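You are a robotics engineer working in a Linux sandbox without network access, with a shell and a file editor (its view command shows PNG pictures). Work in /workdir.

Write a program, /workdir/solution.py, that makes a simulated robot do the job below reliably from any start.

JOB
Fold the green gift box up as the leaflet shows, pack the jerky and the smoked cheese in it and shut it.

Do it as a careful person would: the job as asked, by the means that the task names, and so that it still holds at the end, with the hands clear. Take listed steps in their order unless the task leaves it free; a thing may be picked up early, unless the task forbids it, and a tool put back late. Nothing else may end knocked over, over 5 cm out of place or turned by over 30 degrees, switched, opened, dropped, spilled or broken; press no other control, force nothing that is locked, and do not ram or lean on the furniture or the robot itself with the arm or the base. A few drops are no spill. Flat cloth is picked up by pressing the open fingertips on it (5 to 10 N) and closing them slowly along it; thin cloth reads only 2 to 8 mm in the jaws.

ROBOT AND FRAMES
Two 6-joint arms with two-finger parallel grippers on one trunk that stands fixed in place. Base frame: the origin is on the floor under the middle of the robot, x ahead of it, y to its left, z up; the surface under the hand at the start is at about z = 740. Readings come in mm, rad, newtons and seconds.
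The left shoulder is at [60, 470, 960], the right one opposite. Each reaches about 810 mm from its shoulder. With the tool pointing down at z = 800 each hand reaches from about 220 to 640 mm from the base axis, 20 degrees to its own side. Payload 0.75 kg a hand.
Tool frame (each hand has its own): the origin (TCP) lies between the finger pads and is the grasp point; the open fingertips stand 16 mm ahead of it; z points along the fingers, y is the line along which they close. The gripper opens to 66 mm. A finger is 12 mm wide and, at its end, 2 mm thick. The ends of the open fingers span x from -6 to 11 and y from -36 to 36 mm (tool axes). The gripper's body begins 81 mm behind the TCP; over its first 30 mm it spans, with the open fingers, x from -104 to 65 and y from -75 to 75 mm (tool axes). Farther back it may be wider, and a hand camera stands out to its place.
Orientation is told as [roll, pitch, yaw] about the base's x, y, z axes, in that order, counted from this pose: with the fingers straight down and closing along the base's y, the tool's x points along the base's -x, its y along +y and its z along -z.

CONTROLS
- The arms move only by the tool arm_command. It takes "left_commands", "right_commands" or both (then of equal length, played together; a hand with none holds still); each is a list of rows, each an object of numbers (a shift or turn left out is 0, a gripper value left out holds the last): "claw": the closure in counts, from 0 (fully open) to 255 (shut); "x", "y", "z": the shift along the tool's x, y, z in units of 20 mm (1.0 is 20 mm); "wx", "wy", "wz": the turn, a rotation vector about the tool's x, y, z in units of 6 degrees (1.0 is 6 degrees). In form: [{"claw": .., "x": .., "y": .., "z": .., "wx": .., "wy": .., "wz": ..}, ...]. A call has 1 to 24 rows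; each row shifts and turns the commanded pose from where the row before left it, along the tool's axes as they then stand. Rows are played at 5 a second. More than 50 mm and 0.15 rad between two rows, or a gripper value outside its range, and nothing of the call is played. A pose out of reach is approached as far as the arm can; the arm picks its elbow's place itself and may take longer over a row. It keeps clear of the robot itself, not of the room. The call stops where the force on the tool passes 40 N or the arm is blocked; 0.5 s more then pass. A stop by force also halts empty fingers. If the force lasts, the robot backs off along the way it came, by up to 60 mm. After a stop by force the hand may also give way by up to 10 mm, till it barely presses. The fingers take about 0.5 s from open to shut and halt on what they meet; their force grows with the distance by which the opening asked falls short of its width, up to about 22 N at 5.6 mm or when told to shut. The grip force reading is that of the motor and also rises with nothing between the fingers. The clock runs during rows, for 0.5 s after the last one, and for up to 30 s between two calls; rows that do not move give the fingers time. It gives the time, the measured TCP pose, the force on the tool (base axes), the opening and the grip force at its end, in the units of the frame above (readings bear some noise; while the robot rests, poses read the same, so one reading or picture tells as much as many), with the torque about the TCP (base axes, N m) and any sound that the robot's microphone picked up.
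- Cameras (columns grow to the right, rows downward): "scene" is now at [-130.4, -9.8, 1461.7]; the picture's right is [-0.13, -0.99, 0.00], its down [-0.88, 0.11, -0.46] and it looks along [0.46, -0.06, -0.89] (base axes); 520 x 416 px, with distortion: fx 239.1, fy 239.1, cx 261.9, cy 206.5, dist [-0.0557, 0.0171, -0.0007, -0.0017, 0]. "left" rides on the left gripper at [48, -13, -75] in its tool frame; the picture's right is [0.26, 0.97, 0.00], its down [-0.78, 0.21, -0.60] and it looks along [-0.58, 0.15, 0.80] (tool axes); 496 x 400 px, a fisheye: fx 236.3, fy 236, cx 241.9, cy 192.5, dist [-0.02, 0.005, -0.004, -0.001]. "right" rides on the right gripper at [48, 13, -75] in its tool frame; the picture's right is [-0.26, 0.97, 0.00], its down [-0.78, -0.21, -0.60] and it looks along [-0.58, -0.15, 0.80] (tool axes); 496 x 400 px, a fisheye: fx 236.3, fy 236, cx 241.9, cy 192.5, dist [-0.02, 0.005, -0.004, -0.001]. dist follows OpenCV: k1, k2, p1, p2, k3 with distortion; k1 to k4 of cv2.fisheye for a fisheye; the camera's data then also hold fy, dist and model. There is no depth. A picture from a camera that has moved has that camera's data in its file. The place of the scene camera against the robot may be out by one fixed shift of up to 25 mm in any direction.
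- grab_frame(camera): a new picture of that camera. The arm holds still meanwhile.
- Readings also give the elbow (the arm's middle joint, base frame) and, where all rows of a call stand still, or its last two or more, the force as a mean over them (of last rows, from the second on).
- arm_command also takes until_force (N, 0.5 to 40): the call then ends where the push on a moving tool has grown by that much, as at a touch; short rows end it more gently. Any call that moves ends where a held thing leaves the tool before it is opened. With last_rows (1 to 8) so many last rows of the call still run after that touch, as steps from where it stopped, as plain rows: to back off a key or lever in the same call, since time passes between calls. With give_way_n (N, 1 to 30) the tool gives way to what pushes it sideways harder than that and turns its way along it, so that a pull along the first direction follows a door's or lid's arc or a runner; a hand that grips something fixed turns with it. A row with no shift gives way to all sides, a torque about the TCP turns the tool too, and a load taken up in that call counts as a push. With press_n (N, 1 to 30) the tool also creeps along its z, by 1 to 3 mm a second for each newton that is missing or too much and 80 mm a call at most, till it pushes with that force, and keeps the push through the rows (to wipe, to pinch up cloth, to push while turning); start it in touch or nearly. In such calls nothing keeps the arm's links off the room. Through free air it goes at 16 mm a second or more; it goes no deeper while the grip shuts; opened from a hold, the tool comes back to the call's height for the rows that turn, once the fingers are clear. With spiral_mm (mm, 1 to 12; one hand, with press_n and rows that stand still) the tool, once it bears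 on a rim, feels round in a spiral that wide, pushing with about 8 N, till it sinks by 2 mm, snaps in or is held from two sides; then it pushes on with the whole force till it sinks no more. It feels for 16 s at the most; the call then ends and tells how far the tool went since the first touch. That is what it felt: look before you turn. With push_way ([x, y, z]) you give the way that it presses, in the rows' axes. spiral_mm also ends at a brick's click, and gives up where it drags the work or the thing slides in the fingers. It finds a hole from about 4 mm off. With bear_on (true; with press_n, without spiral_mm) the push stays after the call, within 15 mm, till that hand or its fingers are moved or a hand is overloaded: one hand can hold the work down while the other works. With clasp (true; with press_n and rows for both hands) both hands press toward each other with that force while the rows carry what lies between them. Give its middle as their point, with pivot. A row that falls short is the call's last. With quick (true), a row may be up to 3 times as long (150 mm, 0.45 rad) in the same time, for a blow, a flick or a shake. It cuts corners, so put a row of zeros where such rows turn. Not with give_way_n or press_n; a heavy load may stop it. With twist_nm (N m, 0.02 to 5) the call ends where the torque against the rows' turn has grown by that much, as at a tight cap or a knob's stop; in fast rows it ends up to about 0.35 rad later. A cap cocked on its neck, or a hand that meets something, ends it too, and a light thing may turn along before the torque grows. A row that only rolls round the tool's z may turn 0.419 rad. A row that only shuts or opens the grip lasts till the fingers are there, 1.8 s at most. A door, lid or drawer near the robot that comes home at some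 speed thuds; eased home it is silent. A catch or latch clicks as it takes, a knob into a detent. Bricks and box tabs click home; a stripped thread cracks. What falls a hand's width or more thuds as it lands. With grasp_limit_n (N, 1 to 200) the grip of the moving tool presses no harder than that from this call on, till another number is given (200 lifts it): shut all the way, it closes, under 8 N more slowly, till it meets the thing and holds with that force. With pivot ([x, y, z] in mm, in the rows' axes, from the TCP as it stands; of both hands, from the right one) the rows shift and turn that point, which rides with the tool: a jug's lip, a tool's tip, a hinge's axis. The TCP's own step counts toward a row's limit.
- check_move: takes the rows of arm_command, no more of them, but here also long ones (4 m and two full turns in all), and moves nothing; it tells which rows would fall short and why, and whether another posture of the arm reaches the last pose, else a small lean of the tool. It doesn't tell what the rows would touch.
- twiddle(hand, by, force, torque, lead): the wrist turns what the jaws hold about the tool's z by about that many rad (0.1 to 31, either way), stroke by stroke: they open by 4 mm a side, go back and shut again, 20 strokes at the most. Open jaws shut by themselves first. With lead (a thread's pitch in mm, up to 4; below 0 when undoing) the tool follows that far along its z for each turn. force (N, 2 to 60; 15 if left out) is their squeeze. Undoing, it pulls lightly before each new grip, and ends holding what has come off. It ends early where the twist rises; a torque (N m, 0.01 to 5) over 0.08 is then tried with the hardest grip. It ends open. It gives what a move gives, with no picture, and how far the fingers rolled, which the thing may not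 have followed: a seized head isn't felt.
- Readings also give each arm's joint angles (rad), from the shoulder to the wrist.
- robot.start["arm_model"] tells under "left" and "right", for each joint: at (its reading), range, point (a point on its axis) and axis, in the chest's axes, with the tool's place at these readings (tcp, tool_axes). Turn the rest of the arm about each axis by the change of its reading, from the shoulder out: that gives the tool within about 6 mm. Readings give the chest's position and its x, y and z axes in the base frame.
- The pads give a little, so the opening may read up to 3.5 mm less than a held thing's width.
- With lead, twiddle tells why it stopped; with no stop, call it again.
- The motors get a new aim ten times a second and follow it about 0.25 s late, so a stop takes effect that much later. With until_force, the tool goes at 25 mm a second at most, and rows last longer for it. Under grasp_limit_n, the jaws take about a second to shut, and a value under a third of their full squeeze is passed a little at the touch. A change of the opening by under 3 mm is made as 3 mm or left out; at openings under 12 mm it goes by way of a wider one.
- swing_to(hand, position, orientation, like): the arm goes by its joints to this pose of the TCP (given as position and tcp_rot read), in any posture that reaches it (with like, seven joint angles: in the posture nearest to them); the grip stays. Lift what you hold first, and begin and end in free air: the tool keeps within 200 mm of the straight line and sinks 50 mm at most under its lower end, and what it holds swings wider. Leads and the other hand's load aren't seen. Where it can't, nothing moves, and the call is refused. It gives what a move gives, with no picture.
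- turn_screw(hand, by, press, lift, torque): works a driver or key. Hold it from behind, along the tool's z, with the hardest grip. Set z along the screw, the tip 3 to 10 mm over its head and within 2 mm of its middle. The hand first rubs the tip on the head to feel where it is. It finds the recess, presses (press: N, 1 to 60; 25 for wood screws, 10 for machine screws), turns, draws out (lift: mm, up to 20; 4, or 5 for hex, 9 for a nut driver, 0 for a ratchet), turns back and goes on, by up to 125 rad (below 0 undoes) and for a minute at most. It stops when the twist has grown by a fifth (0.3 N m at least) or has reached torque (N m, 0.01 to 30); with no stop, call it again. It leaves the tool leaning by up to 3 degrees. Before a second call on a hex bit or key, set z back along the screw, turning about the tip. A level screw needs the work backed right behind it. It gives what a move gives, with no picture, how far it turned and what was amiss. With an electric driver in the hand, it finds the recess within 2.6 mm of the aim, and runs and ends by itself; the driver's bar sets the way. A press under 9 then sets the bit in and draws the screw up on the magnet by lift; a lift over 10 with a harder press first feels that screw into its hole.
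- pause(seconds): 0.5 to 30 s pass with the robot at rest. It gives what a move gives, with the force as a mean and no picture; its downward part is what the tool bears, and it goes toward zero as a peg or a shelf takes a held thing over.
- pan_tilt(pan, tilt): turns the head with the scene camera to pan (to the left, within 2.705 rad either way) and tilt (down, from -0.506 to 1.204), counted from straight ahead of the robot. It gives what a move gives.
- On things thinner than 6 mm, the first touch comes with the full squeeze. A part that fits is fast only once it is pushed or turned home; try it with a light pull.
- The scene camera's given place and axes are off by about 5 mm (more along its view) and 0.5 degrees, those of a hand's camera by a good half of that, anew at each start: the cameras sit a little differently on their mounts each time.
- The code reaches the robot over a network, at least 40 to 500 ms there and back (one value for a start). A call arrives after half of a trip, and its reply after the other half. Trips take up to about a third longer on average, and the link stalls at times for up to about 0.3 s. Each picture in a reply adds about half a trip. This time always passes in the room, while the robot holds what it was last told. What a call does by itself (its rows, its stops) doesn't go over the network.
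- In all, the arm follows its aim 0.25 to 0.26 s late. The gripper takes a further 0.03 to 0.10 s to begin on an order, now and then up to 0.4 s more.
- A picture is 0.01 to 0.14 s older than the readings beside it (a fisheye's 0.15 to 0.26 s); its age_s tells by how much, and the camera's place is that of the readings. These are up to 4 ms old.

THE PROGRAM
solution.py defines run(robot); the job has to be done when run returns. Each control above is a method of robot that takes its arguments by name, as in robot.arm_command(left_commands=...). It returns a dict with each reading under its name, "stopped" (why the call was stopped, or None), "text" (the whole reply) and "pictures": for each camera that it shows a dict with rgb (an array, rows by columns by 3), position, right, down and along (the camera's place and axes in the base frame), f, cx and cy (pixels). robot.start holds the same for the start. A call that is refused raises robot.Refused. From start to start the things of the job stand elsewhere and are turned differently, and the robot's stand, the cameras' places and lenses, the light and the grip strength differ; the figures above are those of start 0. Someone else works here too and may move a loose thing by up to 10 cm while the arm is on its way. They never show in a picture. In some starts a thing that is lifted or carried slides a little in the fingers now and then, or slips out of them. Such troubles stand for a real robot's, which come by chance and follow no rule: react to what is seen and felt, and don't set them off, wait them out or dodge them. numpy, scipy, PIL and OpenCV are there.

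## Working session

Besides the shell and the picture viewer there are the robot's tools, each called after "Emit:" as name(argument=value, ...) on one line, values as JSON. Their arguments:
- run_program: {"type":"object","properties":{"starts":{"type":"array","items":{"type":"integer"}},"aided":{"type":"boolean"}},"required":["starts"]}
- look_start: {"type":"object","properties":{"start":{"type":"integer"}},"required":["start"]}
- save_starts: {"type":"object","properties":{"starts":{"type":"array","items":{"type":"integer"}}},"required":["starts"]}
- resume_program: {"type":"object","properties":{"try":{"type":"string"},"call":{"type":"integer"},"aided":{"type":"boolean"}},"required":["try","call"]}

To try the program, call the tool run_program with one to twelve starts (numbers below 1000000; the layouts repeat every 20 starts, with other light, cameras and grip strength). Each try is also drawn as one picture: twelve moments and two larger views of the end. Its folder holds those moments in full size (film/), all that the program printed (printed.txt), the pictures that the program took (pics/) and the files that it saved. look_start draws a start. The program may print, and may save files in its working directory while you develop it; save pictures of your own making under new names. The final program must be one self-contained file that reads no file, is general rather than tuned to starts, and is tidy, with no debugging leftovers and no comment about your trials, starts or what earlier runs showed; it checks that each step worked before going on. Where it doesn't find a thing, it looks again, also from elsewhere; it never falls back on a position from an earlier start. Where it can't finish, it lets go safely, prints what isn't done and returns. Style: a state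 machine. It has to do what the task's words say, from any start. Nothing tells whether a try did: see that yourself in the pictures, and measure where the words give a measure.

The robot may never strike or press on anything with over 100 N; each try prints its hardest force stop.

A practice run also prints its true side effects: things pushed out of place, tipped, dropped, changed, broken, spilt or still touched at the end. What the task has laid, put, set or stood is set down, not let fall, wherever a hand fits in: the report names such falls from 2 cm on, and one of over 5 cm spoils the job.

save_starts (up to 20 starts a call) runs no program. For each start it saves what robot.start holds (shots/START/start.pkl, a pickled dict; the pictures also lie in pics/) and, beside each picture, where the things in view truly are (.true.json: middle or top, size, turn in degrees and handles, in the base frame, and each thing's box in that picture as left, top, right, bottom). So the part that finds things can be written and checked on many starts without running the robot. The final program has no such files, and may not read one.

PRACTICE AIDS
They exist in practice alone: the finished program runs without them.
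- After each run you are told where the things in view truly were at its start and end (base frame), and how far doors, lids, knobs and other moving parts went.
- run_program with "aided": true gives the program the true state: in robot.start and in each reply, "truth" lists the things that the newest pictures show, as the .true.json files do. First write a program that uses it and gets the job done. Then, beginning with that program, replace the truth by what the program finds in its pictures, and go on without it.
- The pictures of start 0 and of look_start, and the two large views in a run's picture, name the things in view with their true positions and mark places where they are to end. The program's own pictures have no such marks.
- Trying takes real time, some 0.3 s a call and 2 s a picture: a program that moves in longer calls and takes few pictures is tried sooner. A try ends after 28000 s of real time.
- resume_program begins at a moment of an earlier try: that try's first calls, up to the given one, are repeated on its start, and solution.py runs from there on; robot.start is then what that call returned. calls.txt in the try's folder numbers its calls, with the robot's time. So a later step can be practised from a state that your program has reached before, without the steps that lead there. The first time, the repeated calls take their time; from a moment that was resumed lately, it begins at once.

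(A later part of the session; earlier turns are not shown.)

```bash
cd /workdir; cat dev/parts/2_vision.py
```

```text
# ---------------------------------------------------------------- seeing

class View:
    """One picture: its lens, its colours against the table's wood, and its green outline."""

    def __init__(self, camera, picture):
        self.camera = camera
        self.lens = {key: picture[key] for key in ("model", "dist", "f", "fy", "cx", "cy")}
        self.position = vec(*picture["position"])
        self.axes = Rotation.from_matrix(
            np.stack([picture["right"], picture["down"], picture["along"]], 1)).as_matrix()
        self.rgb = cv2.GaussianBlur(picture["rgb"].astype(np.float32), (0, 0), 0.7)
        warmth = self.rgb[..., 0] - self.rgb[..., 2]
        wood = np.median(self.rgb[warmth > 0.6 * np.percentile(warmth, 96)], 0)
        red, green, blue = np.log((self.rgb + 8) / (wood + 8)).transpose(2, 0, 1)
        self.light = np.maximum(red, green)
        self.yellow = (red + green) / 2 - blue
        self.purple = (red + blue) / 2 - green
        self.green = (green - red > 0.3) & (self.purple < -0.1) & (green > -2.1)
        self.woody = (np.abs(self.purple) < 0.1) & (np.abs(self.yellow - 0.08) < 0.2) & (self.light > -1.3)
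        self.other = ~self.green & (self.woody | (self.light > -0.45))
        near_green = cv2.dilate(self.green.astype(np.uint8), np.ones((5, 5))) > 0
        self.white = ramp(self.yellow, -0.03, -0.14) * (self.light > -0.45) * ~near_green
        self.trace_outline()

    def trace_outline(self):
        """Finds the points, with their normals, where green card meets something light."""
        mask = cv2.morphologyEx(self.green.astype(np.uint8), cv2.MORPH_OPEN, np.ones((2, 2)))
        contours, _ = cv2.findContours(mask, cv2.RETR_LIST, cv2.CHAIN_APPROX_NONE)
        points = np.vstack([c[:, 0] for c in contours if len(c) > 30] + [np.zeros((1, 2))])
        soft = cv2.GaussianBlur(mask.astype(np.float32), (0, 0), 2)
        normals = -np.stack([self.sample(np.gradient(soft, axis=a), points) for a in (1, 0)], 1)
        normals /= np.linalg.norm(normals, axis=1, keepdims=True) + 1e-9
        offsets = np.arange(-3.5, 3.6, 0.5)
        across = points[:, None] + normals[:, None] * offsets[:, None]
        profile = self.sample(self.rgb[..., 1] - self.rgb[..., 0], across)
        inside, outside = profile[:, :3].mean(1), profile[:, -3:].mean(1)
        share = np.clip((profile - outside[:, None]) / np.maximum(inside - outside, 1)[:, None], 0, 1)
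        points = points + normals * (0.5 * share.sum(1) - 3.75)[:, None]
        keep = (self.sample(self.other, points + 3 * normals) > 0.5) & (inside - outside > 10)
        keep[-1] = True
        self.edges, self.normals = points[keep], normals[keep]
        self.tree = cKDTree(np.c_[self.edges, 15 * self.normals])

    @staticmethod
    def sample(image, pixels):
        return map_coordinates(image.astype(np.float32), [pixels[..., 1], pixels[..., 0]], order=1)

    def project(self, points, position, axes):
        """The pixels of points in the base frame, with the camera at the given pose."""
        x, y, z = np.moveaxis((points - position) @ axes, -1, 0)
        lens, k = self.lens, self.lens["dist"]
        if lens["model"] == "fisheye":
            radius = np.hypot(x, y) + 1e-9
            angle = np.arctan2(radius, z)
            t = np.minimum(angle, 1.3) ** 2
            scale = angle * (1 + t * (k[0] + t * (k[1] + t * (k[2] + t * k[3])))) / radius
            a, b = x * scale, y * scale
        else:
            x, y = x / np.maximum(z, 1), y / np.maximum(z, 1)
            t = x * x + y * y
            scale = 1 + t * (k[0] + t * (k[1] + t * k[4]))
            a = x * scale + 2 * k[2] * x * y + k[3] * (t + 2 * x * x)
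            b = y * scale + 2 * k[3] * x * y + k[2] * (t + 2 * y * y)
        return np.stack([lens["f"] * a + lens["cx"], lens["fy"] * b + lens["cy"]], -1)


Outline = namedtuple("Outline", "points pixels normals gradient panels")
Fit = namedtuple("Fit", "x spread matched share")


class Estimate:
    """A Kalman filter over the errors of arms and cameras and the pose and folds of the box.

    For each arm it holds six joint offsets, the shift and turn of its camera on the mount and
    the shift of its base. The last six numbers are a picture's own error of pose.
    """

    ARMS = {"left": slice(0, 15), "right": slice(15, 30)}
    SCENE, POSE, FOLDS, JITTER = slice(30, 36), slice(36, 39), slice(39, 53), slice(53, 59)
    ARM_SPREAD = [0.04] * 6 + [3] * 3 + [0.006] * 3 + [3] * 3
    LOOSE = vec(25, 25, 8)
    PAIRS = ("front", "inner"), ("back", "lid")

    def __init__(self, start):
        self.chains = {hand: Chain(start, hand) for hand in self.ARMS}
        self.mounts = {}
        for hand in self.ARMS:
            view, (position, axes) = View(hand, start["pictures"][hand]), read_pose(start, hand)
            self.mounts[hand] = axes.T @ (view.position - position), axes.T @ view.axes
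        self.x = np.zeros(59)
        self.spread = np.diag(np.r_[self.ARM_SPREAD * 2, [15] * 3, [0.01] * 3, self.LOOSE,
                                    [0.3] * 14, [0.6] * 3, [0.002] * 3] ** 2)

    @property
    def pose(self):
        return self.x[self.POSE].copy()

    def index(self, hinge):
        return self.FOLDS.start + HINGES.index(hinge)

    def angle(self, hinge):
        return self.x[self.index(hinge)]

    def doubt(self, hinge):
        return np.sqrt(self.spread[self.index(hinge), self.index(hinge)])

    @staticmethod
    def loosened(spread, where, deviations):
        spread, where = spread.copy(), np.r_[where]
        spread[where, :] = spread[:, where] = 0
        spread[where, where] = np.square(deviations)
        return spread

    def expect(self, hinge, angle, deviation=5.0):
        self.x[self.index(hinge)] = angle
        self.spread = self.loosened(self.spread, self.index(hinge), deviation)

    def expect_pose(self, pose):
        self.x[self.POSE] = pose
        self.spread = self.loosened(self.spread, self.POSE, self.LOOSE)

    def end_calibration(self):
        self.spread = self.loosened(self.spread, slice(0, self.POSE.start), 0)
        self.spread = self.loosened(self.spread, self.JITTER, [1] * 3 + [0.004] * 3)

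    def touched(self, hand, q, height):
        """Takes in that the fingertips are at this height with the joints at q."""
        position, axes, jacobian, _ = self.chains[hand].forward(q + self.x[self.ARMS[hand]][:6])
        row = np.zeros(len(self.x))
        row[self.ARMS[hand]] = np.r_[jacobian[2] + np.cross(jacobian[3:].T, TIP * axes[:, 2])[:, 2],
                                     np.zeros(6), Z]
        error = height - position[2] - TIP * axes[2, 2] - self.x[self.ARMS[hand]][14]
        gain = self.spread @ row / (row @ self.spread @ row + 0.6 ** 2)
        self.x += gain * error
        self.spread -= np.outer(gain, row @ self.spread)

    def view(self, camera, picture, q=None):
        view = View(camera, picture)
        if camera in self.ARMS:
            offset, tilt = self.mounts[camera]
            axes = view.axes @ tilt.T
            view.q, _ = self.chains[camera].inverse(view.position - axes @ offset, axes, q)
        return view

    def camera(self, view, x):
        """The camera's true pose, and how it shifts and turns with each number of x."""
        twists = np.zeros((6, len(x)))
        twists[:, self.JITTER] = np.eye(6)
        if view.camera in self.ARMS:
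            errors, (offset, tilt) = x[self.ARMS[view.camera]], self.mounts[view.camera]
            position, axes, jacobian, _ = self.chains[view.camera].forward(view.q + errors[:6])
            lever = axes @ (offset + errors[6:9])
            jacobian[:3] += np.cross(jacobian[3:].T, lever).T
            twists[:, self.ARMS[view.camera]] = np.c_[jacobian, np.kron(np.eye(2), axes), np.eye(6, 3)]
            position, axes = position + lever + errors[12:], axes @ spin(errors[9:12]) @ tilt
        else:
            twists[:, self.SCENE] = np.eye(6)
            position, axes = view.position + x[self.SCENE][:3], spin(x[self.SCENE][3:]) @ view.axes
        return position + x[self.JITTER][:3], spin(x[self.JITTER][3:]) @ axes, twists

    def placed(self, x):
        """For each panel, the rotation and shift that take it from the blank to the base frame."""
        placed = {"floor": (turn(Z, x[self.POSE][2]), vec(*x[self.POSE][:2], TABLE))}
        for name, angle in zip(HINGES, x[self.FOLDS]):
            panel = PANELS[name]
            rotation, shift = placed[panel.parent]
            fold = turn(np.cross(panel.outward, Z), angle)
            placed[name] = rotation @ fold, shift + rotation @ (panel.hinge - fold @ panel.hinge)
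        return placed

    def drawn(self, view, x):
        """The mask of the box's green in the picture, and the rims of the faces that the camera sees."""
        position, axes, _ = self.camera(view, x)
        mask, faces, printed = np.zeros(view.green.shape, np.uint8), [], []
        for name, (rotation, shift) in self.placed(x).items():
            points = RIMS[name][0] @ rotation.T + shift
            side = np.sign((position - points[0]) @ rotation[:, 2])
            points = points + side * CARD / 2 * rotation[:, 2]
            polygon = np.round(view.project(points, position, axes) * 16).astype(np.int32)
            cv2.fillPoly(mask, [polygon], 1, shift=4)
            faces.append((points, RIMS[name][1] @ rotation.T))
            if name == "lid" and side < 0:
                printed.append(polygon)
        return cv2.fillPoly(mask, printed, 0, shift=4) if printed else mask, faces

    def outline(self, view, x):
        """The points of the model that lie on its outline in the picture."""
        position, axes, _ = self.camera(view, x)
        mask, faces = self.drawn(view, x)
        points, directions = (np.vstack(part) for part in zip(*faces))
        panels = np.repeat(np.arange(len(faces)), [len(face[0]) for face in faces])
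        pixels = view.project(points, position, axes)
        slopes = np.stack([view.project(points + 0.1 * e, position, axes) - pixels for e in np.eye(3)], 2) / 0.1
        tangents = np.einsum("nij,nj->ni", slopes, directions)
        normals = tangents[:, ::-1] * [1, -1] / (np.linalg.norm(tangents, axis=1, keepdims=True) + 1e-9)
        ahead, behind = ((view.sample(mask, pixels + s * 2.5 * normals)
                          + view.sample(mask, pixels + s * 4 * normals)) / 2 for s in (1, -1))
        normals[ahead > behind] *= -1
        at_plate = points[:, 0] + (position - points)[:, 0] * np.clip(
            (PLATE_TOP - points[:, 2]) / np.maximum(position[2] - points[:, 2], 1), 0, 1)
        keep = ((np.minimum(ahead, behind) < 0.05) & (np.maximum(ahead, behind) > 0.7)
                & np.all((pixels > 6) & (pixels < np.array(mask.shape[::-1]) - 7), 1)
                & (at_plate > PLATE_EDGE + 12))
        gradient = np.einsum("ni,nij->nj", normals, slopes)
        return Outline(points[keep], pixels[keep], normals[keep], gradient[keep], panels[keep])

    def jacobian(self, view, x, outline):
        """How far each outline point moves along its normal with each number of x."""
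        def by_twist(point):
            return np.c_[outline.gradient, np.cross(outline.points - point, outline.gradient)]
        position, _, twists = self.camera(view, x)
        jacobian, placed = -by_twist(position) @ twists, self.placed(x)
        jacobian[:, self.POSE] = by_twist(placed["floor"][1])[:, [0, 1, 5]] * [1, 1, np.radians(1)]
        for number, name in enumerate(PANELS):
            mine = outline.panels == number
            while name != "floor" and mine.any():
                (rotation, shift), panel = placed[name], PANELS[name]
                axis = rotation @ np.cross(panel.outward, Z) * np.radians(1)
                jacobian[mine, self.index(name)] = by_twist(rotation @ panel.hinge + shift)[mine, 3:] @ axis
                name = panel.parent
        return jacobian

    def fit(self, view, prior, spread, x, slack=1.0):
        """Draws the model's outline, starting at x, onto the outline in the picture."""
        matched, share, narrowed = 0, 0.0, spread
        for _ in range(12):
            outline = self.outline(view, x)
            if len(outline.points) < 10:
                return Fit(prior, spread, 0, 0.0)
            jacobian = self.jacobian(view, x, outline)
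            noise = np.hypot(0.5, 0.8 * np.linalg.norm(outline.gradient, axis=1))
            play = slack * np.sqrt(np.einsum("ni,ij,nj->n", jacobian, spread, jacobian))
            sigma = np.hypot(noise, np.minimum(play, 25 * slack))
            _, nearest = view.tree.query(np.c_[outline.pixels, 15 * outline.normals])
            offsets = view.edges[nearest] - outline.pixels
            errors = np.sum(offsets * outline.normals, 1)
            found = ((np.linalg.norm(offsets, axis=1) < 3 + 3 * sigma)
                     & (np.sum(view.normals[nearest] * outline.normals, 1) > 0.8))
            weights = found / (3 * sigma ** 2) / (1 + (errors / (2 * sigma)) ** 2) ** 2
            narrowed = np.linalg.solve(np.eye(len(x)) + spread @ (jacobian.T * weights) @ jacobian, spread)
            x = prior + narrowed @ (jacobian.T @ (weights * (errors + jacobian @ (x - prior))))
            slack *= 0.6
            good = found & (np.abs(errors) < 2.5 * noise)
            in_sight = good | np.all([view.sample(view.green | view.other, outline.pixels + s * outline.normals) > 0.9
                                      for s in (-5, 5)], 0)
            matched, share = good.sum(), good.sum() / max(in_sight.sum(), 1)
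        return Fit(x, (narrowed + narrowed.T) / 2, matched, share)

    def search(self, view, x, reach, yaws):
        """The best pose of the box on a coarse grid around x."""
        position, axes, _ = self.camera(view, x)
        green, other = (cv2.GaussianBlur(m.astype(np.float32), (0, 0), 1.5) for m in (view.green, view.other))
        steps = np.arange(-reach, reach + 1, 8.0)
        shifts = np.array([(dx, dy, 0) for dx in steps for dy in steps])
        best = -np.inf, x
        for yaw in yaws:
            turned = x.copy()
            turned[self.POSE] += [0, 0, yaw]
            outline = self.outline(view, turned)
            points, gradient = outline.points[::3], outline.gradient[::3]
            outward = 8 * gradient / np.linalg.norm(gradient, axis=1, keepdims=True)
            inner, outer = (view.project(points + s * outward + shifts[:, None], position, axes) for s in (-1, 1))
            scores = np.sum(view.sample(green, inner) * view.sample(other, outer), 1)
            turned[self.POSE] += shifts[scores.argmax()]
            best = max(best, (scores.max(), turned), key=lambda b: b[0])
        return best[1]

    def scan(self, view, x, hinges):
        """Sets one or two folds of x to the angles that cover the picture's green best."""
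        where, costs = [self.index(hinge) for hinge in hinges], []
        ranges = [range(-42 if "flap" in hinge or "ear" in hinge else 0, 131, 6 if len(hinges) == 1 else 9)
                  for hinge in hinges]
        expected, choices = x[where], np.array(list(product(*ranges)), float)
        for angles in choices:
            x[where] = angles
            mask = self.drawn(view, x)[0] > 0
            costs.append(np.count_nonzero(mask & view.other) + np.count_nonzero(~mask & view.green))
        x[where] = choices[np.argmin(costs + 3 * np.abs(choices - expected).sum(1))]

    def observe(self, view, unsure=(), anywhere=False):
        """Takes in a picture and tells whether the box was found in it.

        The folds in unsure are tried through their whole range. A box that is no longer where
        it was is searched for around that place.
        """
        for hinge in unsure:
            self.expect(hinge, self.angle(hinge), 8)
        prior, loose = self.x.copy(), self.loosened(self.spread, self.POSE, self.LOOSE)
        fit = self.fit(view, prior, loose, prior)
        if fit.share < 0.8 or fit.matched < 40:
            reach, yaws = (200, range(-180, 180, 6)) if anywhere else (120, range(-30, 31, 5))
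            moved = self.search(view, prior, reach, yaws)
            other = self.fit(view, moved, loose, moved, 0.4)
            if other.matched * other.share > 1.3 * fit.matched * fit.share:
                fit, prior = other, moved
        pairs = [pair for pair in self.PAIRS if set(pair) <= set(unsure) and fit.share < 0.85]
        for groups in ([[hinge] for hinge in unsure], pairs):
            if groups:
                x, scanned = fit.x.copy(), prior.copy()
                for hinges in groups:
                    self.scan(view, x, hinges)
                where = [self.index(hinge) for hinge in unsure]
                scanned[where] = x[where]
                other = self.fit(view, scanned, loose, x, 0.6)
                if other.matched * other.share > 0.97 * fit.matched * fit.share:
                    fit, prior = other, scanned
        if fit.share < 0.55 or fit.matched < 30:
            return False
        shift = fit.x[self.POSE] - self.pose
        if shift @ np.linalg.solve((fit.spread + self.spread)[self.POSE, self.POSE], shift) < 20:
            prior[self.POSE] = self.pose
            fit = self.fit(view, prior, self.spread, fit.x, 0.1)
        jitter = np.sqrt(np.diag(self.spread)[self.JITTER])
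        self.x, self.spread = fit.x, self.loosened(fit.spread, self.JITTER, jitter)
        self.x[self.JITTER] = 0
        return True

    def from_above(self, view, image, xs, ys, height):
        """An image of the view laid onto a level plane: a row for each x, a column for each y."""
        position, axes, _ = self.camera(view, self.x)
        grid = np.stack(np.meshgrid(xs, ys, [TABLE + height], indexing="ij"), -1)[:, :, 0]
        return view.sample(image, view.project(grid, position, axes))

    def find_pack(self, view, name, low, high):
        """The best match, from 0 to 1, for a pack between two corners, and its x, y and yaw."""
        pack, cell = PACKS[name], 2.0
        if name == "jerky":
            colour = ramp(view.purple, 0.03, 0.12) * ramp(view.light, -0.1, -0.3) * (view.yellow + 2 * view.purple > -0.05)
        else:
            colour = ramp(view.yellow, 0.05, 0.2) * ramp(view.light, -0.6, -0.25) * ramp(view.purple, 0.01, -0.03) * ~view.green
        xs, ys = (np.arange(a - 70, b + 71, cell) for a, b in zip(low, high))
        body = self.from_above(view, colour, xs, ys, 0.65 * pack.height)
        label = self.from_above(view, view.white, xs, ys, pack.height)
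        dx, dy = np.mgrid[-35:36, -35:36] * cell
        best = 0.0, None
        for yaw in range(0, 180, 3):
            def inside(length, width):
                along, across = dx * cos(yaw) + dy * sin(yaw), dy * cos(yaw) - dx * sin(yaw)
                return (np.clip((length / 2 - abs(along)) / cell + 0.5, 0, 1)
                        * np.clip((width / 2 - abs(across)) / cell + 0.5, 0, 1))
            whole, middle = inside(pack.length, pack.width), inside(pack.length * 0.55, pack.width * 0.45)
            ring, around = whole - middle, inside(pack.length + 20, pack.width + 20) - whole
            shape = cv2.filter2D(body, -1, ring / ring.sum() - around / around.sum()).clip(0)
            labelled = cv2.filter2D(label, -1, middle / middle.sum() - ring / ring.sum()).clip(0)
            score = (shape ** 0.65 * labelled ** 0.35)[35:-35, 35:-35]
            i, j = np.unravel_index(score.argmax(), score.shape)
            if score[i, j] > best[0]:
                best = score[i, j], vec(xs[i + 35], ys[j + 35], yaw)
        return best
```

```bash
cd /workdir; cat dev/parts/3_motion.py
```

```text
# ---------------------------------------------------------------- moving

# A pose of the point between the fingertips, the force to push with there and the jaws' gap.
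Way = namedtuple("Way", "point axes force gap", defaults=(NO_FORCE, None))


def by_finger(point, axes, gap, finger, force=NO_FORCE):
    """The way that puts one fingertip (+1 or -1 along the tool's y) on a point."""
    return Way(point - finger * gap / 2 * axes[:, 1], axes, force, gap)


def shifted(way, shift):
    return way._replace(point=way.point + shift)


class Arm:
    """One soft arm: where it is, where it is meant to be, and the command that gets it there."""

    STIFFNESS = vec(43, 265, 227, 78, 37, 10.4)           # N m / rad
    SAG = vec(0, 2.61, 3.0, 6.74, 2.32, 0)                # mrad per 100 mm of the hand's lever
    FRICTION = vec(4.6, 0.2, 6.2, 2.1, 1.8, 5.2)          # mrad
    LOAD_FRICTION = vec(0, 2.54, 0.51, 0, 0, 0)           # mrad per 100 mm of the hand's lever

    def __init__(self, name, estimate, reply):
        self.name, self.estimate, self.chain = name, estimate, estimate.chains[name]
        self.read(reply)
        self.gap = OPEN
        self.reset(read_pose(reply, name))

    def read(self, reply):
        joints = np.array(reply[self.name + "_joint angles"])[JOINTS]
        self.q, _ = self.chain.inverse(*read_pose(reply, self.name), joints)
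        self.opening = reply[self.name + "_opening"]

    def reset(self, commanded):
        self.commanded, self.aim = commanded, self.q.copy()
        self.sliding, self.push, self.pressing = np.zeros(6), NO_FORCE, False

    def tip(self, q):
        """The true pose of the fingertips when the joints read q."""
        errors = self.estimate.x[Estimate.ARMS[self.name]]
        position, axes, _, _ = self.chain.forward(q + errors[:6])
        return position + errors[12:] + TIP * axes[:, 2], axes

    def joints(self, point, axes, near=None):
        """The joint readings at which the fingertips truly have a pose, or None if out of reach."""
        errors = self.estimate.x[Estimate.ARMS[self.name]]
        position = point - errors[12:] - TIP * axes[:, 2]
        if near is None:
            q, miss = self.chain.posture(position, axes)
        else:
            q, miss = self.chain.inverse(position, axes, near + errors[:6])
        return q - errors[:6] if miss < 8 else None

    def yielding(self, force):
        """By how much the joints give way when the fingertips push with a force."""
        _, axes, jacobian, _ = self.chain.forward(self.aim)
        return (jacobian[:3].T + np.cross(jacobian[3:].T, TIP * axes[:, 2])) @ force / 1000 / self.STIFFNESS

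    def lag(self, q, sliding):
        """By how much weight and friction keep the joints from their command."""
        position, axes, jacobian, points = self.chain.forward(q)
        levers = np.cross(jacobian[3:].T, position - 100 * axes[:, 2] - points)[:, 2] / 100
        lag = levers * self.SAG + sliding * (self.FRICTION + np.abs(levers) * self.LOAD_FRICTION)
        lag[1] += 2.6 * np.cross(jacobian[3:, 1], points[2] - points[1])[2] / 100
        return lag / 1000

    def holding_command(self, sliding=0, push=NO_FORCE):
        """The command that bears the arm's weight where it is, as a stop leaves it."""
        return self.chain.forward(self.q + 0.9 * self.lag(self.q, sliding) + self.yielding(push))[:2]

    def row(self, step=None):
        """The row of arm_command for a step (joints, push, gap), or for staying as meant."""
        if step is not None:
            if not self.pressing:
                self.sliding = np.clip(self.sliding + (step[0] - self.aim) / 0.0015, -1, 1)
            self.aim, self.push, self.gap = step
        position, axes, _, _ = self.chain.forward(self.aim + self.lag(self.aim, self.sliding) + self.yielding(self.push))
        old_position, old_axes = self.commanded
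        shift, twist = old_axes.T @ (position - old_position), turn_between(old_axes, axes)
        excess = max(1, np.linalg.norm(shift) / 49, np.linalg.norm(twist) / 0.148)
        shift, twist = shift / excess, twist / excess
        self.commanded = old_position + old_axes @ shift, old_axes @ spin(twist)
        values = np.r_[shift / 20, np.degrees(twist) / 6, 255 * np.clip(1 - self.gap / OPEN, 0, 1)]
        return dict(zip(("x", "y", "z", "wx", "wy", "wz", "claw"), values.tolist()))


class Rig:
    """The robot as the job uses it. Ways are given in the frame last set with use()."""

    def __init__(self, robot):
        self.robot = robot
        self.estimate = Estimate(robot.start)
        self.arms = [Arm(hand, self.estimate, robot.start) for hand in ("left", "right")]
        self.clicks, self.last_view, self.last_moved = 0, None, None
        self.use(vec(0, 0, 0))

    def use(self, pose):
        self.origin, self.rotation = vec(*pose[:2], TABLE), turn(Z, pose[2])

    def call(self, control, **arguments):
        try:
            reply = getattr(self.robot, control)(**arguments)
        except self.robot.Refused as refusal:
            raise Trouble(f"{control} was refused: {refusal}") from refusal
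        if "left_position" in reply:
            for arm in self.arms:
                arm.read(reply)
        self.clicks += sum(line.count("click") for line in reply["text"].splitlines() if line.startswith("heard"))
        return reply

    def pause(self, seconds):
        self.call("pause", seconds=seconds)

    def picture(self, camera):
        arm = next((arm for arm in self.arms if arm.name == camera), None)
        picture = self.call("grab_frame", camera=camera)["pictures"][camera]
        self.last_view = self.estimate.view(camera, picture, arm.q if arm else None)
        return self.last_view

    def to_base(self, way):
        return self.origin + self.rotation @ way.point, self.rotation @ way.axes

    def way_at(self, arm, q):
        point, axes = arm.tip(q)
        return Way(self.rotation.T @ (point - self.origin), self.rotation.T @ axes)

    def here(self, arm):
        """Where the fingertips are meant to be."""
        return self.way_at(arm, arm.aim)

    def felt(self, arm):
        """Where the joint readings put the fingertips."""
        return self.way_at(arm, arm.q).point

    def plan(self, arm, ways, step=30, angle=0.1):
        """The steps that take the fingertips along straight lines through the ways."""
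        (point, axes), push, gap, q, steps = arm.tip(arm.aim), arm.push, arm.gap, arm.aim, []
        for way in ways:
            new_point, new_axes = self.to_base(way)
            new_push, new_gap = self.rotation @ way.force, gap if way.gap is None else way.gap
            twist = turn_between(axes, new_axes)
            moving = int(max(1, np.ceil(np.linalg.norm(new_point - point) / step), np.ceil(np.linalg.norm(twist) / angle)))
            count = int(max(moving, np.ceil(np.linalg.norm(new_push - push) / 4)))
            for i in range(1, count + 1):
                t = min(i / moving, 1)
                q = arm.joints(point + (new_point - point) * t, axes @ spin(twist * t), q)
                if q is None:
                    raise Trouble(f"the {arm.name} hand cannot reach {new_point.round()}")
                steps.append((q, push + (new_push - push) * i / count, gap + (new_gap - gap) * i / count))
            point, axes, push, gap = new_point, new_axes, new_push, new_gap
        return steps

    def play(self, plans, wait=1, carrying=False, **options):
        """Plays the steps of one or both arms. Card that is let go on purpose is no reason to stop."""
        total, done, resumed = max(map(len, plans.values())), 0, 0
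        self.last_moved = next(iter(plans))
        while done < total:
            arms, count = self.arms if resumed else list(plans), min(16, total - done)
            rows, states = {arm: [] for arm in arms}, []
            for i in range(done, done + count + (wait if done + count == total else 0)):
                for arm in arms:
                    rows[arm].append(arm.row(plans[arm][i] if i < len(plans.get(arm, ())) else None))
                states.append([(arm.aim, arm.sliding) for arm in arms])
            reply = self.call("arm_command", **{arm.name + "_commands": rows[arm] for arm in arms}, **options)
            if not reply["stopped"]:
                for arm in arms:
                    if f"{arm.name} hand out of reach" in reply["text"]:
                        arm.commanded = arm.holding_command(arm.sliding, arm.push)
                done += count
                continue
            row = re.search(r"row (\d+)", reply["stopped"])
            if "left the tool" not in reply["stopped"] or carrying or not row or resumed > 5:
                for arm in self.arms:
                    arm.reset(arm.holding_command())
                raise Trouble("the move was stopped: " + reply["stopped"])
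            played = min(int(row.group(1)), count) - 1
            for arm, state in zip(arms, states[played]):
                arm.aim, arm.sliding = state
            for arm in self.arms:
                arm.commanded = arm.holding_command()
            done, resumed = done + played, resumed + 1

    def go(self, arm, ways, step=30, angle=0.1, **options):
        self.play({arm: self.plan(arm, ways, step, angle)}, **options)

    def go_both(self, left_ways, right_ways, step=30, **options):
        self.play({arm: self.plan(arm, ways, step) for arm, ways in zip(self.arms, (left_ways, right_ways))}, **options)

    def travel(self, arm, way, **options):
        """Goes straight to a way through free air, turning the tool the way round that the wrist can.

        Where the straight line leaves the arm's reach, the joints go straight instead.
        """
        point, axes = self.to_base(way)
        goal, start = arm.joints(point, axes), self.here(arm).point
        if goal is None:
            raise Trouble(f"the {arm.name} hand cannot reach {point.round()}")

        def by_joints(t):
            return self.way_at(arm, arm.aim + (goal - arm.aim) * t)._replace(gap=way.gap)

        samples = [by_joints(t).axes for t in np.linspace(0, 1, 21)]
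        sweep = 20 * max(np.linalg.norm(turn_between(a, b)) for a, b in zip(samples, samples[1:]))
        count = int(max(sweep / 0.13, np.linalg.norm(way.point - start) / 40)) + 1
        shares, arm.pressing = np.arange(1, count + 1) / count, False
        try:
            steps = self.plan(arm, [by_joints(t)._replace(point=start + (way.point - start) * t) for t in shares], 45, 0.145)
        except Trouble:
            steps = self.plan(arm, [by_joints(t) for t in shares], 45, 0.145)
        self.play({arm: steps}, **options)

    def grip(self, arm, limit=200, wait=3, force=NO_FORCE):
        """Shuts the jaws where the hand is and gives the opening that they stop at."""
        self.go(arm, [self.here(arm)._replace(force=force, gap=0)], wait=wait, grasp_limit_n=limit)
        return arm.opening

    def open(self, arm, gap=OPEN):
        self.go(arm, [self.here(arm)._replace(gap=gap)], wait=2)

    def lift(self, arm, height):
        """Takes the push away and goes straight up."""
        here = self.here(arm)
        if arm.push.any():
            self.go(arm, [here], wait=0)
        arm.pressing = False
        self.go(arm, [shifted(here, height * Z)], wait=0)

    def press(self, arm, way, force):
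        """Sets the fingertips down at a way and presses there, going lower until they bear."""
        arm.pressing = False
        if self.here(arm).point[2] > way.point[2] + 15:
            self.go(arm, [shifted(way, 14 * Z)], 25, wait=0)
        self.go(arm, [way], 5, wait=0)
        arm.pressing, arm.sliding = True, 0.3 * arm.sliding
        for _ in range(3):
            self.go(arm, [way._replace(force=-force * Z)])
            unhindered = way.point[2] - self.way_at(arm, arm.aim + arm.yielding(arm.push)).point[2]
            if way.point[2] - self.felt(arm)[2] < 0.45 * unhindered:
                return
            way = way._replace(point=vec(*way.point[:2], self.felt(arm)[2]))
        raise Trouble(f"the {arm.name} hand found nothing to press on")

    def take_up(self, arm):
        """Makes the robot's commanded pose known, from a little above where the hand is."""
        position, axes, _, _ = arm.chain.forward(arm.q)
        position = position + 12 * Z
        self.call("swing_to", hand=arm.name, position=position.tolist(),
                  orientation=Rotation.from_matrix(axes @ FINGERS_DOWN).as_euler("xyz").tolist())
        arm.reset((position, axes))
```

```bash
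cd /workdir; sed -n 1,470p dev/parts/4_job.py
```

```text
# ---------------------------------------------------------------- the job

def facing(azimuth, lean_azimuth=0, lean=0):
    """Tool axes whose camera looks down toward an azimuth, the wrist then leaning as told."""
    return turn(heading(lean_azimuth + 90), lean) @ tool(-Z, heading(azimuth + 90))


def over_front(u, v, z, lean, gap, force=NO_FORCE, pitch=0, finger=-1):
    """A way for the right hand, leaning back from the front wall, by its outer or inner fingertip."""
    axes = leaning(-90, lean, V)
    return by_finger(vec(u, v, z), turn(axes[:, 1], -pitch) @ axes, gap, finger, force)


def astride_front(u, z, gap, down=0, pitch=6, tilt=0):
    """A way astride the finished front wall, which may tip the box about the wall's foot."""
    way, tipped, foot = over_front(u, -78.3 - gap / 2, z, 0, gap, -down * Z, pitch), turn(U, tilt), -83.1 * V
    return way._replace(point=foot + tipped @ (way.point - foot), axes=tipped @ way.axes)


def behind_lid(v, z, elevation, force=NO_FORCE):
    """A way for the open left hand behind the lid, by its upper fingertip."""
    return by_finger(vec(0, v, z), from_behind(elevation), OPEN, -1, force)


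def against_lid(ajar, reach, elevation, force=NO_FORCE):
    """The same with that fingertip on the lid, which stands ajar by so many degrees."""
    point = on_lid(90, 90 - ajar, 134.7 + reach) - 2.5 * rising(270 - ajar)
    return behind_lid(point[1], point[2], elevation, force)


def footprint(pack, place, margin_along=0, margin_across=0):
    """Points that cover a pack lying at x, y, yaw."""
    along = np.linspace(-1, 1, 15)[:, None, None] * (pack.length / 2 + margin_along) * heading(place[2])
    across = np.linspace(-1, 1, 9)[None, :, None] * (pack.width / 2 + margin_across) * heading(place[2] + 90)
    return (vec(*place[:2], 0) + along + across).reshape(-1, 3)


class Job:
    """The state machine. A state is a method and its arguments.

    A state that ends leads on to the next one of STATES, or to the one that it returns. One
    that raises Trouble is tried again after the hands have let go, up to TRIES times.
    """

    STATES = [
        ("find_blank",), ("calibrate", "right"), ("calibrate", "left"), ("lay_out",), ("make_room",),
        ("loosen_inner_wall",), ("raise_side", FAR), ("raise_side", NEAR),
        ("fold_ears", FAR), ("fold_ears", NEAR),
        ("crease_front",), ("roll_front",), ("latch_front",),
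        ("raise_back",), ("fold_wing", NEAR), ("fold_wing", FAR), ("fold_flap",),
        ("pack", "smoked cheese"), ("pack", "jerky"), ("shut_lid",), ("press_lid",),
    ]
    TRIES = 4
    RESTS = {"left": Way(vec(290, 420, 220), facing(-20), gap=OPEN),
             "right": Way(vec(310, -320, 200), facing(50), gap=OPEN)}

    def __init__(self, robot):
        self.rig = Rig(robot)
        self.box = self.rig.estimate
        self.left, self.right = self.rig.arms
        self.leaflet = None
        self.done = set()

    def run(self, state=STATES[0]):
        tries = Counter()
        while state:
            tries[state] += 1
            if tries[state] > self.TRIES:
                undone = self.STATES[self.STATES.index(state):]
                print("Not done:", ", ".join(" ".join(map(str, s)) for s in undone))
                return
            try:
                following = self.STATES[self.STATES.index(state) + 1:] + [None]
                detour = getattr(self, state[0])(*state[1:])
                self.done.add(state)
                state = detour or following[0]
            except Trouble as trouble:
                print(f"{state[0]}: {trouble}")
                self.let_go()
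        print("The box is folded, packed and shut.")

    # ---- what all states use

    def let_go(self):
        """Frees the hand that moved last, then the one that held for it, and takes both out of the way."""
        rig = self.rig
        for arm in sorted(rig.arms, key=lambda arm: arm is not rig.last_moved):
            for step in (self.draw_back, rig.take_up, self.rest):
                try:
                    step(arm)
                except Trouble as trouble:
                    print(f"letting go: {trouble}")

    def draw_back(self, arm):
        """Lifts a shut and empty hand; any other opens and draws back along its fingers."""
        rig, here = self.rig, self.rig.here(arm)
        if arm.opening < 1:
            rig.lift(arm, 40)
            return
        arm.pressing, gap = False, min(OPEN, max(arm.opening + 12, 24))
        rig.open(arm, gap)
        if here.point[2] < 200:
            rig.go(arm, [shifted(here, -60 * here.axes[:, 2])._replace(gap=min(OPEN, gap + 20))], 20)

    def rest(self, arm):
        """Takes a hand up and to its own side, out of the scene camera's way."""
        self.rig.use(vec(0, 0, 0))
        way, here = self.RESTS[arm.name], self.rig.here(arm)
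        if here.point[2] < 110:
            self.rig.lift(arm, 110 - here.point[2])
        self.rig.travel(arm, way, wait=0)
        self.rig.use(self.box.pose)

    def look(self, arm, way=None, unsure=(), needed=True):
        """Finds the box with a hand's camera, from a way if one is given, else with the scene camera."""
        rig = self.rig
        if way is not None:
            rig.travel(arm, way)
        rig.pause(0.5)
        found = self.box.observe(rig.picture(arm.name), unsure)
        if needed and not found and not self.box.observe(rig.picture("scene"), unsure):
            raise Trouble("the box is not to be seen")
        rig.use(self.box.pose)
        return found

    def approach(self, arm, way, unsure=()):
        """Looks from a way near the box, and anew as long as the box turns out to have moved."""
        for _ in range(3):
            before = self.box.pose
            self.box.expect_pose(before)
            self.look(arm, way, unsure)
            if np.linalg.norm((self.box.pose - before) * [1, 1, 2]) < 20:
                return
        raise Trouble("the box does not lie still")

    def overlook(self, unsure=()):
        """Looks down on the whole box with the left hand."""
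        self.approach(self.left, Way(vec(-50, 90, 150), facing(-55), gap=OPEN), unsure)

    def is_at(self, x, y):
        return bool(np.all(np.abs(self.box.pose - [x, y, 0]) < [7, 12, 4]))

    @property
    def work_x(self):
        """How far from the robot the box is worked on, with room for the hands before the leaflet."""
        return np.clip(self.leaflet - 172, 330, 368)

    # ---- finding things and learning the arms' errors

    def find_blank(self):
        rig = self.rig
        for arm in rig.arms:
            rig.take_up(arm)
            self.rest(arm)
        self.box.expect_pose(vec(380, 100, 0))
        if not self.box.observe(rig.picture("scene"), anywhere=True):
            rig.use(vec(0, 0, 0))
            rig.travel(self.left, Way(vec(290, 180, 300), facing(-30)))
            rig.pause(0.5)
            if not self.box.observe(rig.picture("left"), anywhere=True):
                raise Trouble("the blank is not to be seen")

    def calibrate(self, hand):
        """Looks at the flat blank from many sides with one hand."""
        rig, arm = self.rig, self.left if hand == "left" else self.right
        if arm is self.left:
            middle = max(self.box.pose[1] + 90, 120)
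            views = [(290, 150, 220, facing(-50)), (280, 0, 140, facing(10)), (330, -70, 130, facing(80)),
                     (300, 150, 120, facing(0, 90, 50)), (330, 130, 120, facing(-90, 90, -10)),
                     (360, 140, 120, facing(-170, 90, 40)), (370, 0, 130, facing(-170))]
        else:
            middle = min(self.box.pose[1] - 130, -60)
            views = [(300, -80, 220, facing(60)), (290, 40, 130, facing(10)), (330, 130, 130, facing(-60, -100, 20)),
                     (290, 0, 100, facing(0, -90, 45)), (330, -20, 110, facing(90, -90, 10)),
                     (370, 20, 110, facing(160, -90, 35)), (370, 20, 130, facing(140))]
        seen = 0
        for x, y, z, axes in views:
            rig.use(vec(0, middle, 0))
            seen += self.look(arm, Way(vec(x, y, z), axes), needed=False)
        if seen < 4:
            raise Trouble(f"the {hand} camera saw too little of the blank")
        self.rest(arm)

    def set_finger_on_blank(self, arm):
        """Presses the left fingertips on the flat lid or the right ones on the flat front wall."""
        rig = self.rig
        v, axes = (200, tool(-Z, U)) if arm is self.left else (-110, leaning(-110, 28, -U))
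        rig.use(self.box.pose)
        u = np.clip(350 - rig.to_base(Way(v * V, axes))[0][0], -55, 55)
        self.look(arm, Way(vec(u, v, 90), rig.rotation.T @ axes, gap=OPEN))
        height = CARD + max(6 * axes[2, 0], -11 * axes[2, 0])
        way = Way(vec(u, v, height), rig.rotation.T @ axes, gap=0)
        rig.go(arm, [shifted(way, 50 * Z)], wait=0)
        rig.press(arm, way, 10)
        self.box.touched(arm.name, arm.q, TABLE + height)

    def find_leaflet(self):
        """The x of the foot of the leaflet that stands behind the box."""
        view, xs = self.rig.picture("scene"), np.arange(420.0, 700, 3)
        paper = self.box.from_above(view, view.white, xs, np.arange(0.0, 400, 8), 0) > 0.6
        paper = cv2.erode(paper.astype(np.uint8), np.ones((5, 1)), anchor=(0, 0))
        feet = np.where(paper.any(0), xs[paper.argmax(0)], xs[-1])
        return np.percentile(feet, 12)

    # ---- moving the box

    def drag_blank(self, x, y):
        """Slides the blank over the table with a fingertip of each hand."""
        rig, force = self.rig, 10
        for arm in rig.arms:
            self.set_finger_on_blank(arm)
        start, goal = self.box.pose, vec(x, y, 0)
        count = int(np.linalg.norm((goal - start) * [1, 1, 3.5]) / 12) + 1
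        paths = []
        for arm in rig.arms:
            rig.use(start)
            spot, (last, axes), path = rig.felt(arm), arm.tip(arm.aim), []
            for t in np.arange(1, count + 1) / count:
                rig.use(start + (goal - start) * t)
                point = rig.to_base(Way(spot, axes))[0]
                path.append(Way(point - TABLE * Z, axes, force * (0.45 * unit((point - last) * [1, 1, 0] + 1e-9) - Z)))
                last, arm.pressing = point, False
            paths.append(path + [path[-1]._replace(force=-force * Z), path[-1]._replace(force=NO_FORCE)])
        rig.use(vec(0, 0, 0))
        self.box.expect_pose(goal)
        rig.go_both(*paths, wait=0)
        rig.go_both(*([shifted(rig.here(arm), 110 * Z)] for arm in rig.arms), wait=0)
        self.rest(self.right)

    def carry_by_side(self, x, y):
        """Shifts the half folded box with the left hand, by its near side."""
        rig, left = self.rig, self.left
        way = Way(vec(-SIDE_HINGE, 30, 28), tool(-Z, -U))
        rig.travel(left, shifted(way, 55 * Z)._replace(gap=50), wait=0)
        rig.go(left, [way])
        if rig.grip(left, 15) < 1:
            raise Trouble("the side is not between the fingers")
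        rig.go(left, [shifted(way, 3 * Z)], wait=0)
        self.box.expect_pose(vec(x, y, 0))
        rig.use(self.box.pose)
        rig.go(left, [shifted(way, 3 * Z), way], 15)
        rig.open(left, 50)
        rig.lift(left, 55)

    def carry_by_front(self, x, y):
        """Shifts the box by its front wall, which the right hand holds."""
        rig = self.rig
        way = rig.here(self.right)
        self.box.expect_pose(vec(x, y, 0))
        rig.go(self.right, [way], wait=0)
        rig.use(self.box.pose)
        rig.go(self.right, [way], 15)

    def bring_to(self, x, y, unsure=()):
        """Looks at the open box and shifts it until it lies square at x, y."""
        for _ in range(3):
            self.overlook(unsure)
            if self.is_at(x, y):
                return
            if ("raise_side", NEAR) in self.done:
                self.carry_by_side(x, y)
            else:
                self.drag_blank(x, y)
        raise Trouble("the box does not stay where it is put")

    def side_station(self, su):
        """The far side is folded well before the leaflet, the near one well off the robot's base."""
        return (np.clip(self.leaflet - 185, 310, 385) if su == FAR else 389), 170

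    def lay_out(self):
        self.leaflet = self.find_leaflet()
        self.drag_blank(*self.side_station(FAR))
        self.overlook()
        self.look(self.left, Way(vec(0, -167, 90), tool(-Z, V)), needed=False)
        self.look(self.left, Way(vec(100, 50, 90), tool(-Z, U)), needed=False)
        self.rest(self.left)
        self.look(self.right, Way(vec(-40, -250, 100), leaning(-90, 40, V), gap=OPEN), needed=False)
        self.rest(self.right)
        self.box.observe(self.rig.picture("scene"))
        self.box.end_calibration()

    # ---- the sides and their ears

    def lever_up(self, hinge, outward, length, jaws, start, top, inset=7):
        """Bends a flat panel up: one fingertip presses inside its hinge, the other tips its edge."""
        rig, left, force = self.rig, self.left, 18

        def opened(roll, gap=OPEN, down=0):
            axes = tool(sin(roll) * outward - cos(roll) * Z, jaws * (cos(roll) * outward + sin(roll) * Z))
            return by_finger(hinge - inset * outward + CARD * Z, axes, gap, -jaws, -down * Z)

        def squeezing(roll, down):
            return opened(roll, np.interp(roll, rolls, gaps), down)._replace(gap=0)

        angles = np.arange(start, 110.0)
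        along, up = length * cos(angles) + inset, length * sin(angles) - CARD / 2
        depth = along[0] * sin(2) + up[0] * cos(2)
        gaps = np.sqrt(along ** 2 + up ** 2 - depth ** 2)
        rolls = np.degrees(np.arctan2(up, along) - np.arctan2(depth, gaps))
        rig.press(left, opened(-2), force)
        rig.go(left, [squeezing(-2, force)], 1.5, wait=2, grasp_limit_n=10)
        if not 45 < left.opening < 64:
            raise Trouble("the fingers have not caught the card's edge")
        rig.go(left, [squeezing(roll, force - max(roll, 0) / 12) for roll in np.linspace(-2, top, top // 4 + 2)[1:]], wait=3)
        rig.go(left, [squeezing(top, 5), opened(top, down=2)], wait=0)
        left.pressing = False
        rig.go(left, [shifted(opened(roll), min(8, 4 + 4 * i) * Z)
                      for i, roll in enumerate(np.linspace(top, -2, top // 6 + 2))], angle=0.14, wait=0)

    def loosen_inner_wall(self):
        """Bends the inner wall up a little, so that a finger can get under it later."""
        self.bring_to(*self.side_station(FAR))
        hinge = INNER_HINGE * V
        self.approach(self.left, Way(hinge + [0, -26, 90], tool(-Z, V), gap=OPEN))
        self.lever_up(hinge, -V, INNER_HEIGHT, -1, 0, 30, inset=8)
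        self.lever_up(hinge, -V, INNER_HEIGHT, -1, 7, 42, inset=8)
        self.rig.lift(self.left, 80)
        self.box.expect("inner", 16)

    def sweep_side(self, su, start, top):
        """Pushes a side over with the outer fingertip, so far that it springs back to upright."""
        rig, left, outward = self.rig, self.left, su * U
        hinge, axes = su * SIDE_HINGE * U + 50 * V, tool(-Z, outward)

        def pushing(angle, share=1):
            normal, force = cos(angle) * Z - sin(angle) * outward, np.interp(angle, [start, start + 10, 90, 132, 150], [1, 3, 3, 5, 9])
            if angle <= 90:
                point = (SIDE_HEIGHT * cos(angle) + 1.5) * outward + max(3, SIDE_HEIGHT * sin(angle) - 13) * Z
                return by_finger(hinge + point, axes, OPEN, 1, -share * force * outward)
            point = (SIDE_HEIGHT - 13) * (cos(angle) * outward + sin(angle) * Z) + 1.5 * (Z - normal)
            return by_finger(hinge + point, axes, OPEN, 1, share * force * normal)

        rig.go(left, [pushing(a) for a in np.linspace(start, 90, 8)], 10, wait=0)
        rig.go(left, [pushing(a) for a in (100, 112, 124, 135, 142, 147, top)], 10, wait=2)
        rig.pause(3)
        clear = by_finger(hinge + 16 * outward + (SIDE_HEIGHT + 15) * Z, axes, OPEN, 1)
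        rig.go(left, [pushing(a, 0) for a in (130, 110, 90)] + [clear], 15, wait=0)

    def raise_side(self, su):
        rig, left, side, outward = self.rig, self.left, ("side", su), su * U
        hinge, axes = su * SIDE_HINGE * U + 50 * V, tool(-Z, outward)
        hold, above = Way(vec(0, -65, CARD), leaning(-105, 40, V), gap=0), Way(hinge - 10 * outward + 95 * Z, axes, gap=OPEN)
        self.bring_to(*self.side_station(su))
        rig.travel(left, above, wait=0)
        rig.travel(self.right, shifted(hold, 67 * Z), wait=0)
        rig.press(self.right, hold, 20)
        self.approach(left, above, [side])
        for top in (152, 156, 160):
            angle = self.box.angle(side)
            if angle > 85:
                break
            self.box.expect(side, angle, 20)
            if angle < 15:
                rig.go(left, [shifted(above, 35 * outward - 40 * Z)], wait=0)
                if angle < 7:
                    self.lever_up(hinge, outward, SIDE_HEIGHT, 1, 0, 24)
                self.lever_up(hinge, outward, SIDE_HEIGHT, 1, max(angle, 11), 36)
                angle = 20
            else:
                beside = hinge + (SIDE_HEIGHT * cos(angle) + 10) * outward
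                rig.go(left, [by_finger(beside + z * Z, axes, OPEN, 1)
                              for z in (70, max(5, SIDE_HEIGHT * sin(angle) - 14))], 15)
            self.sweep_side(su, min(angle + 5, 80), top)
            self.box.expect(side, 88)
            for sv in (FRONT, BACK):
                self.box.expect(("ear", su, sv), -20, 10)
            self.look(left, shifted(above, -20 * outward), [side])
        rig.lift(self.right, 60)
        rig.travel(self.right, shifted(hold, vec(0, -160, 80)), wait=0)
        if self.box.angle(side) < 83:
            raise Trouble(f"a side stands at only {self.box.angle(side):.0f} degrees")

    def fold_ear(self, su, sv):
        """Turns an ear in; a back one so far that the back wall can later rise past it."""
        rig, left, ear = self.rig, self.left, ("ear", su, sv)
        top, radius, height = (152, 34, 32) if sv == FRONT else (165, 42, 37)

        def holding(angle, up=0, gap=None):
            along = cos(angle) * sv * V - sin(angle) * su * U
            return Way(vec(su * SIDE_HINGE, sv * EAR_HINGE, height + up) + radius * along,
                       tool(-Z, np.cross(su * along, Z)), gap=gap)

        start = max(self.box.angle(ear), -20)
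        rig.travel(left, holding(start, 45, 52), wait=0)
        rig.go(left, [holding(start)])
        if rig.grip(left, 15) < 1:
            raise Trouble("an ear is not between the fingers")
        rig.go(left, [holding(a) for a in np.linspace(start, top, int((top - start) / 8) + 2)[1:]], angle=0.142)
        rig.pause(3)
        held = left.opening > 1
        rig.go(left, [holding(a) for a in np.linspace(top, 90, 11)[1:]], angle=0.142, wait=0)
        rig.open(left, 30)
        rig.lift(left, 45)
        self.box.expect(ear, top / 2 + 9 if held else 40, 3 if held else 20)
        if not held:
            raise Trouble("an ear slipped out of the fingers")

    def fold_ears(self, su):
        rig, ears = self.rig, [("ear", su, sv) for sv in (FRONT, BACK)]
        x = max(self.work_x, 349) if su == NEAR else self.work_x
        self.bring_to(x, 170, unsure=ears)
        hold = Way(vec(max(-su * 65, 290 - x), -178, CARD), leaning(-85, 29, heading(-su * 42)), gap=0)
        rig.travel(self.right, shifted(hold, 50 * Z), wait=0)
        rig.press(self.right, hold, 18)
        for ear in ears:
            if self.box.angle(ear) < 78:
                self.fold_ear(*ear[1:])
        self.box.expect("inner", 7)
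        rig.lift(self.right, 50)
        rig.go(self.right, [shifted(rig.here(self.right), vec(su * 40, -90, 40))], wait=0)

    # ---- the double front wall

    def hold_floor(self):
        """Has the left hand hold the box down at the place where the front wall is folded."""
        if not self.left.pressing:
            way = Way(vec(0, 22, CARD), leaning(90, 33, V), gap=0)
            self.bring_to(self.work_x, 45, ["front", "inner"])
            self.rig.travel(self.left, shifted(way, 87 * Z), wait=0)
            self.rig.press(self.left, way, 24)

    def front_folds(self):
        """The front wall's angle and the inner wall's slope."""
        return self.box.angle("front"), sum(self.box.angle(hinge) for hinge in ("front", "top", "inner"))

    def get_under_inner_wall(self):
        """Slips a fingertip under the low inner wall and lifts that until it lies along the finger.

        The card's edge sticks on the pad, so the finger goes deeper only as the wall rises.
        """
        rig, right = self.rig, self.right
        self.approach(right, Way(vec(-40, -240, 110), leaning(-90, 35, V), gap=OPEN), ["inner"])
        front, slope = self.front_folds()
        gap = np.clip((on_inner_wall(front, 0, slope - front, 53)[2] + 5) / sin(50), 32, 60)

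        def skimming(v, z):
            return over_front(0, v, z, 50, gap)

        def under(front, reach, below, lean, gap, force=0):
            return over_front(*on_inner_wall(front, 3, 11, reach, CARD / 2 + below), lean, gap, force * rising(80 - front))

        rig.travel(right, skimming(-208, 50), wait=0)
        rig.go(right, [skimming(-208, 14), skimming(-206, 2)], 10)
        rig.go(right, [skimming(-196, 3.5), skimming(-184, 4.5), under(8, 38, 4.5, 49, gap, 2),
                       under(20, 30, 3.5, 46, gap, 2), under(30, 22, 0, 44, gap, 2)], 8)
        rig.go(right, [under(30, 22, 0, 44, g) for g in [*np.arange(gap - 11, 2, -11), 0]], wait=3, grasp_limit_n=200)

    def crease_front(self):
        """Creases the inner wall on the table and lifts the front wall by it."""
        rig, right = self.rig, self.right

        def holding(front, slope, force=NO_FORCE, reach=22, gap=None):
            return Way(on_inner_wall(front, 0, slope - front, reach, 0), leaning(-90, 90 - slope, V), force, gap)

        self.hold_floor()
        front, slope = self.front_folds()
        if front > 25 and slope > 70:
            return
        if slope < 42:
            self.get_under_inner_wall()
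        else:
            rig.travel(right, holding(front, slope, reach=85, gap=36), wait=0)
            rig.go(right, [holding(front, slope)])
            rig.grip(right)
        if right.opening < 1:
            raise Trouble("the inner wall is not between the fingers")
        rig.go(right, [holding(15, 44), holding(0, 44), holding(0, 44, -10 * Z)], 10)
        rig.go(right, [holding(0, slope, -10 * Z) for slope in np.linspace(44, 98, 8)[1:]], angle=0.142)
        rig.pause(2)
        rig.go(right, [holding(f, 96, 3 * rising(90 - f), 27) for f in range(0, 71, 14)], 12)
```

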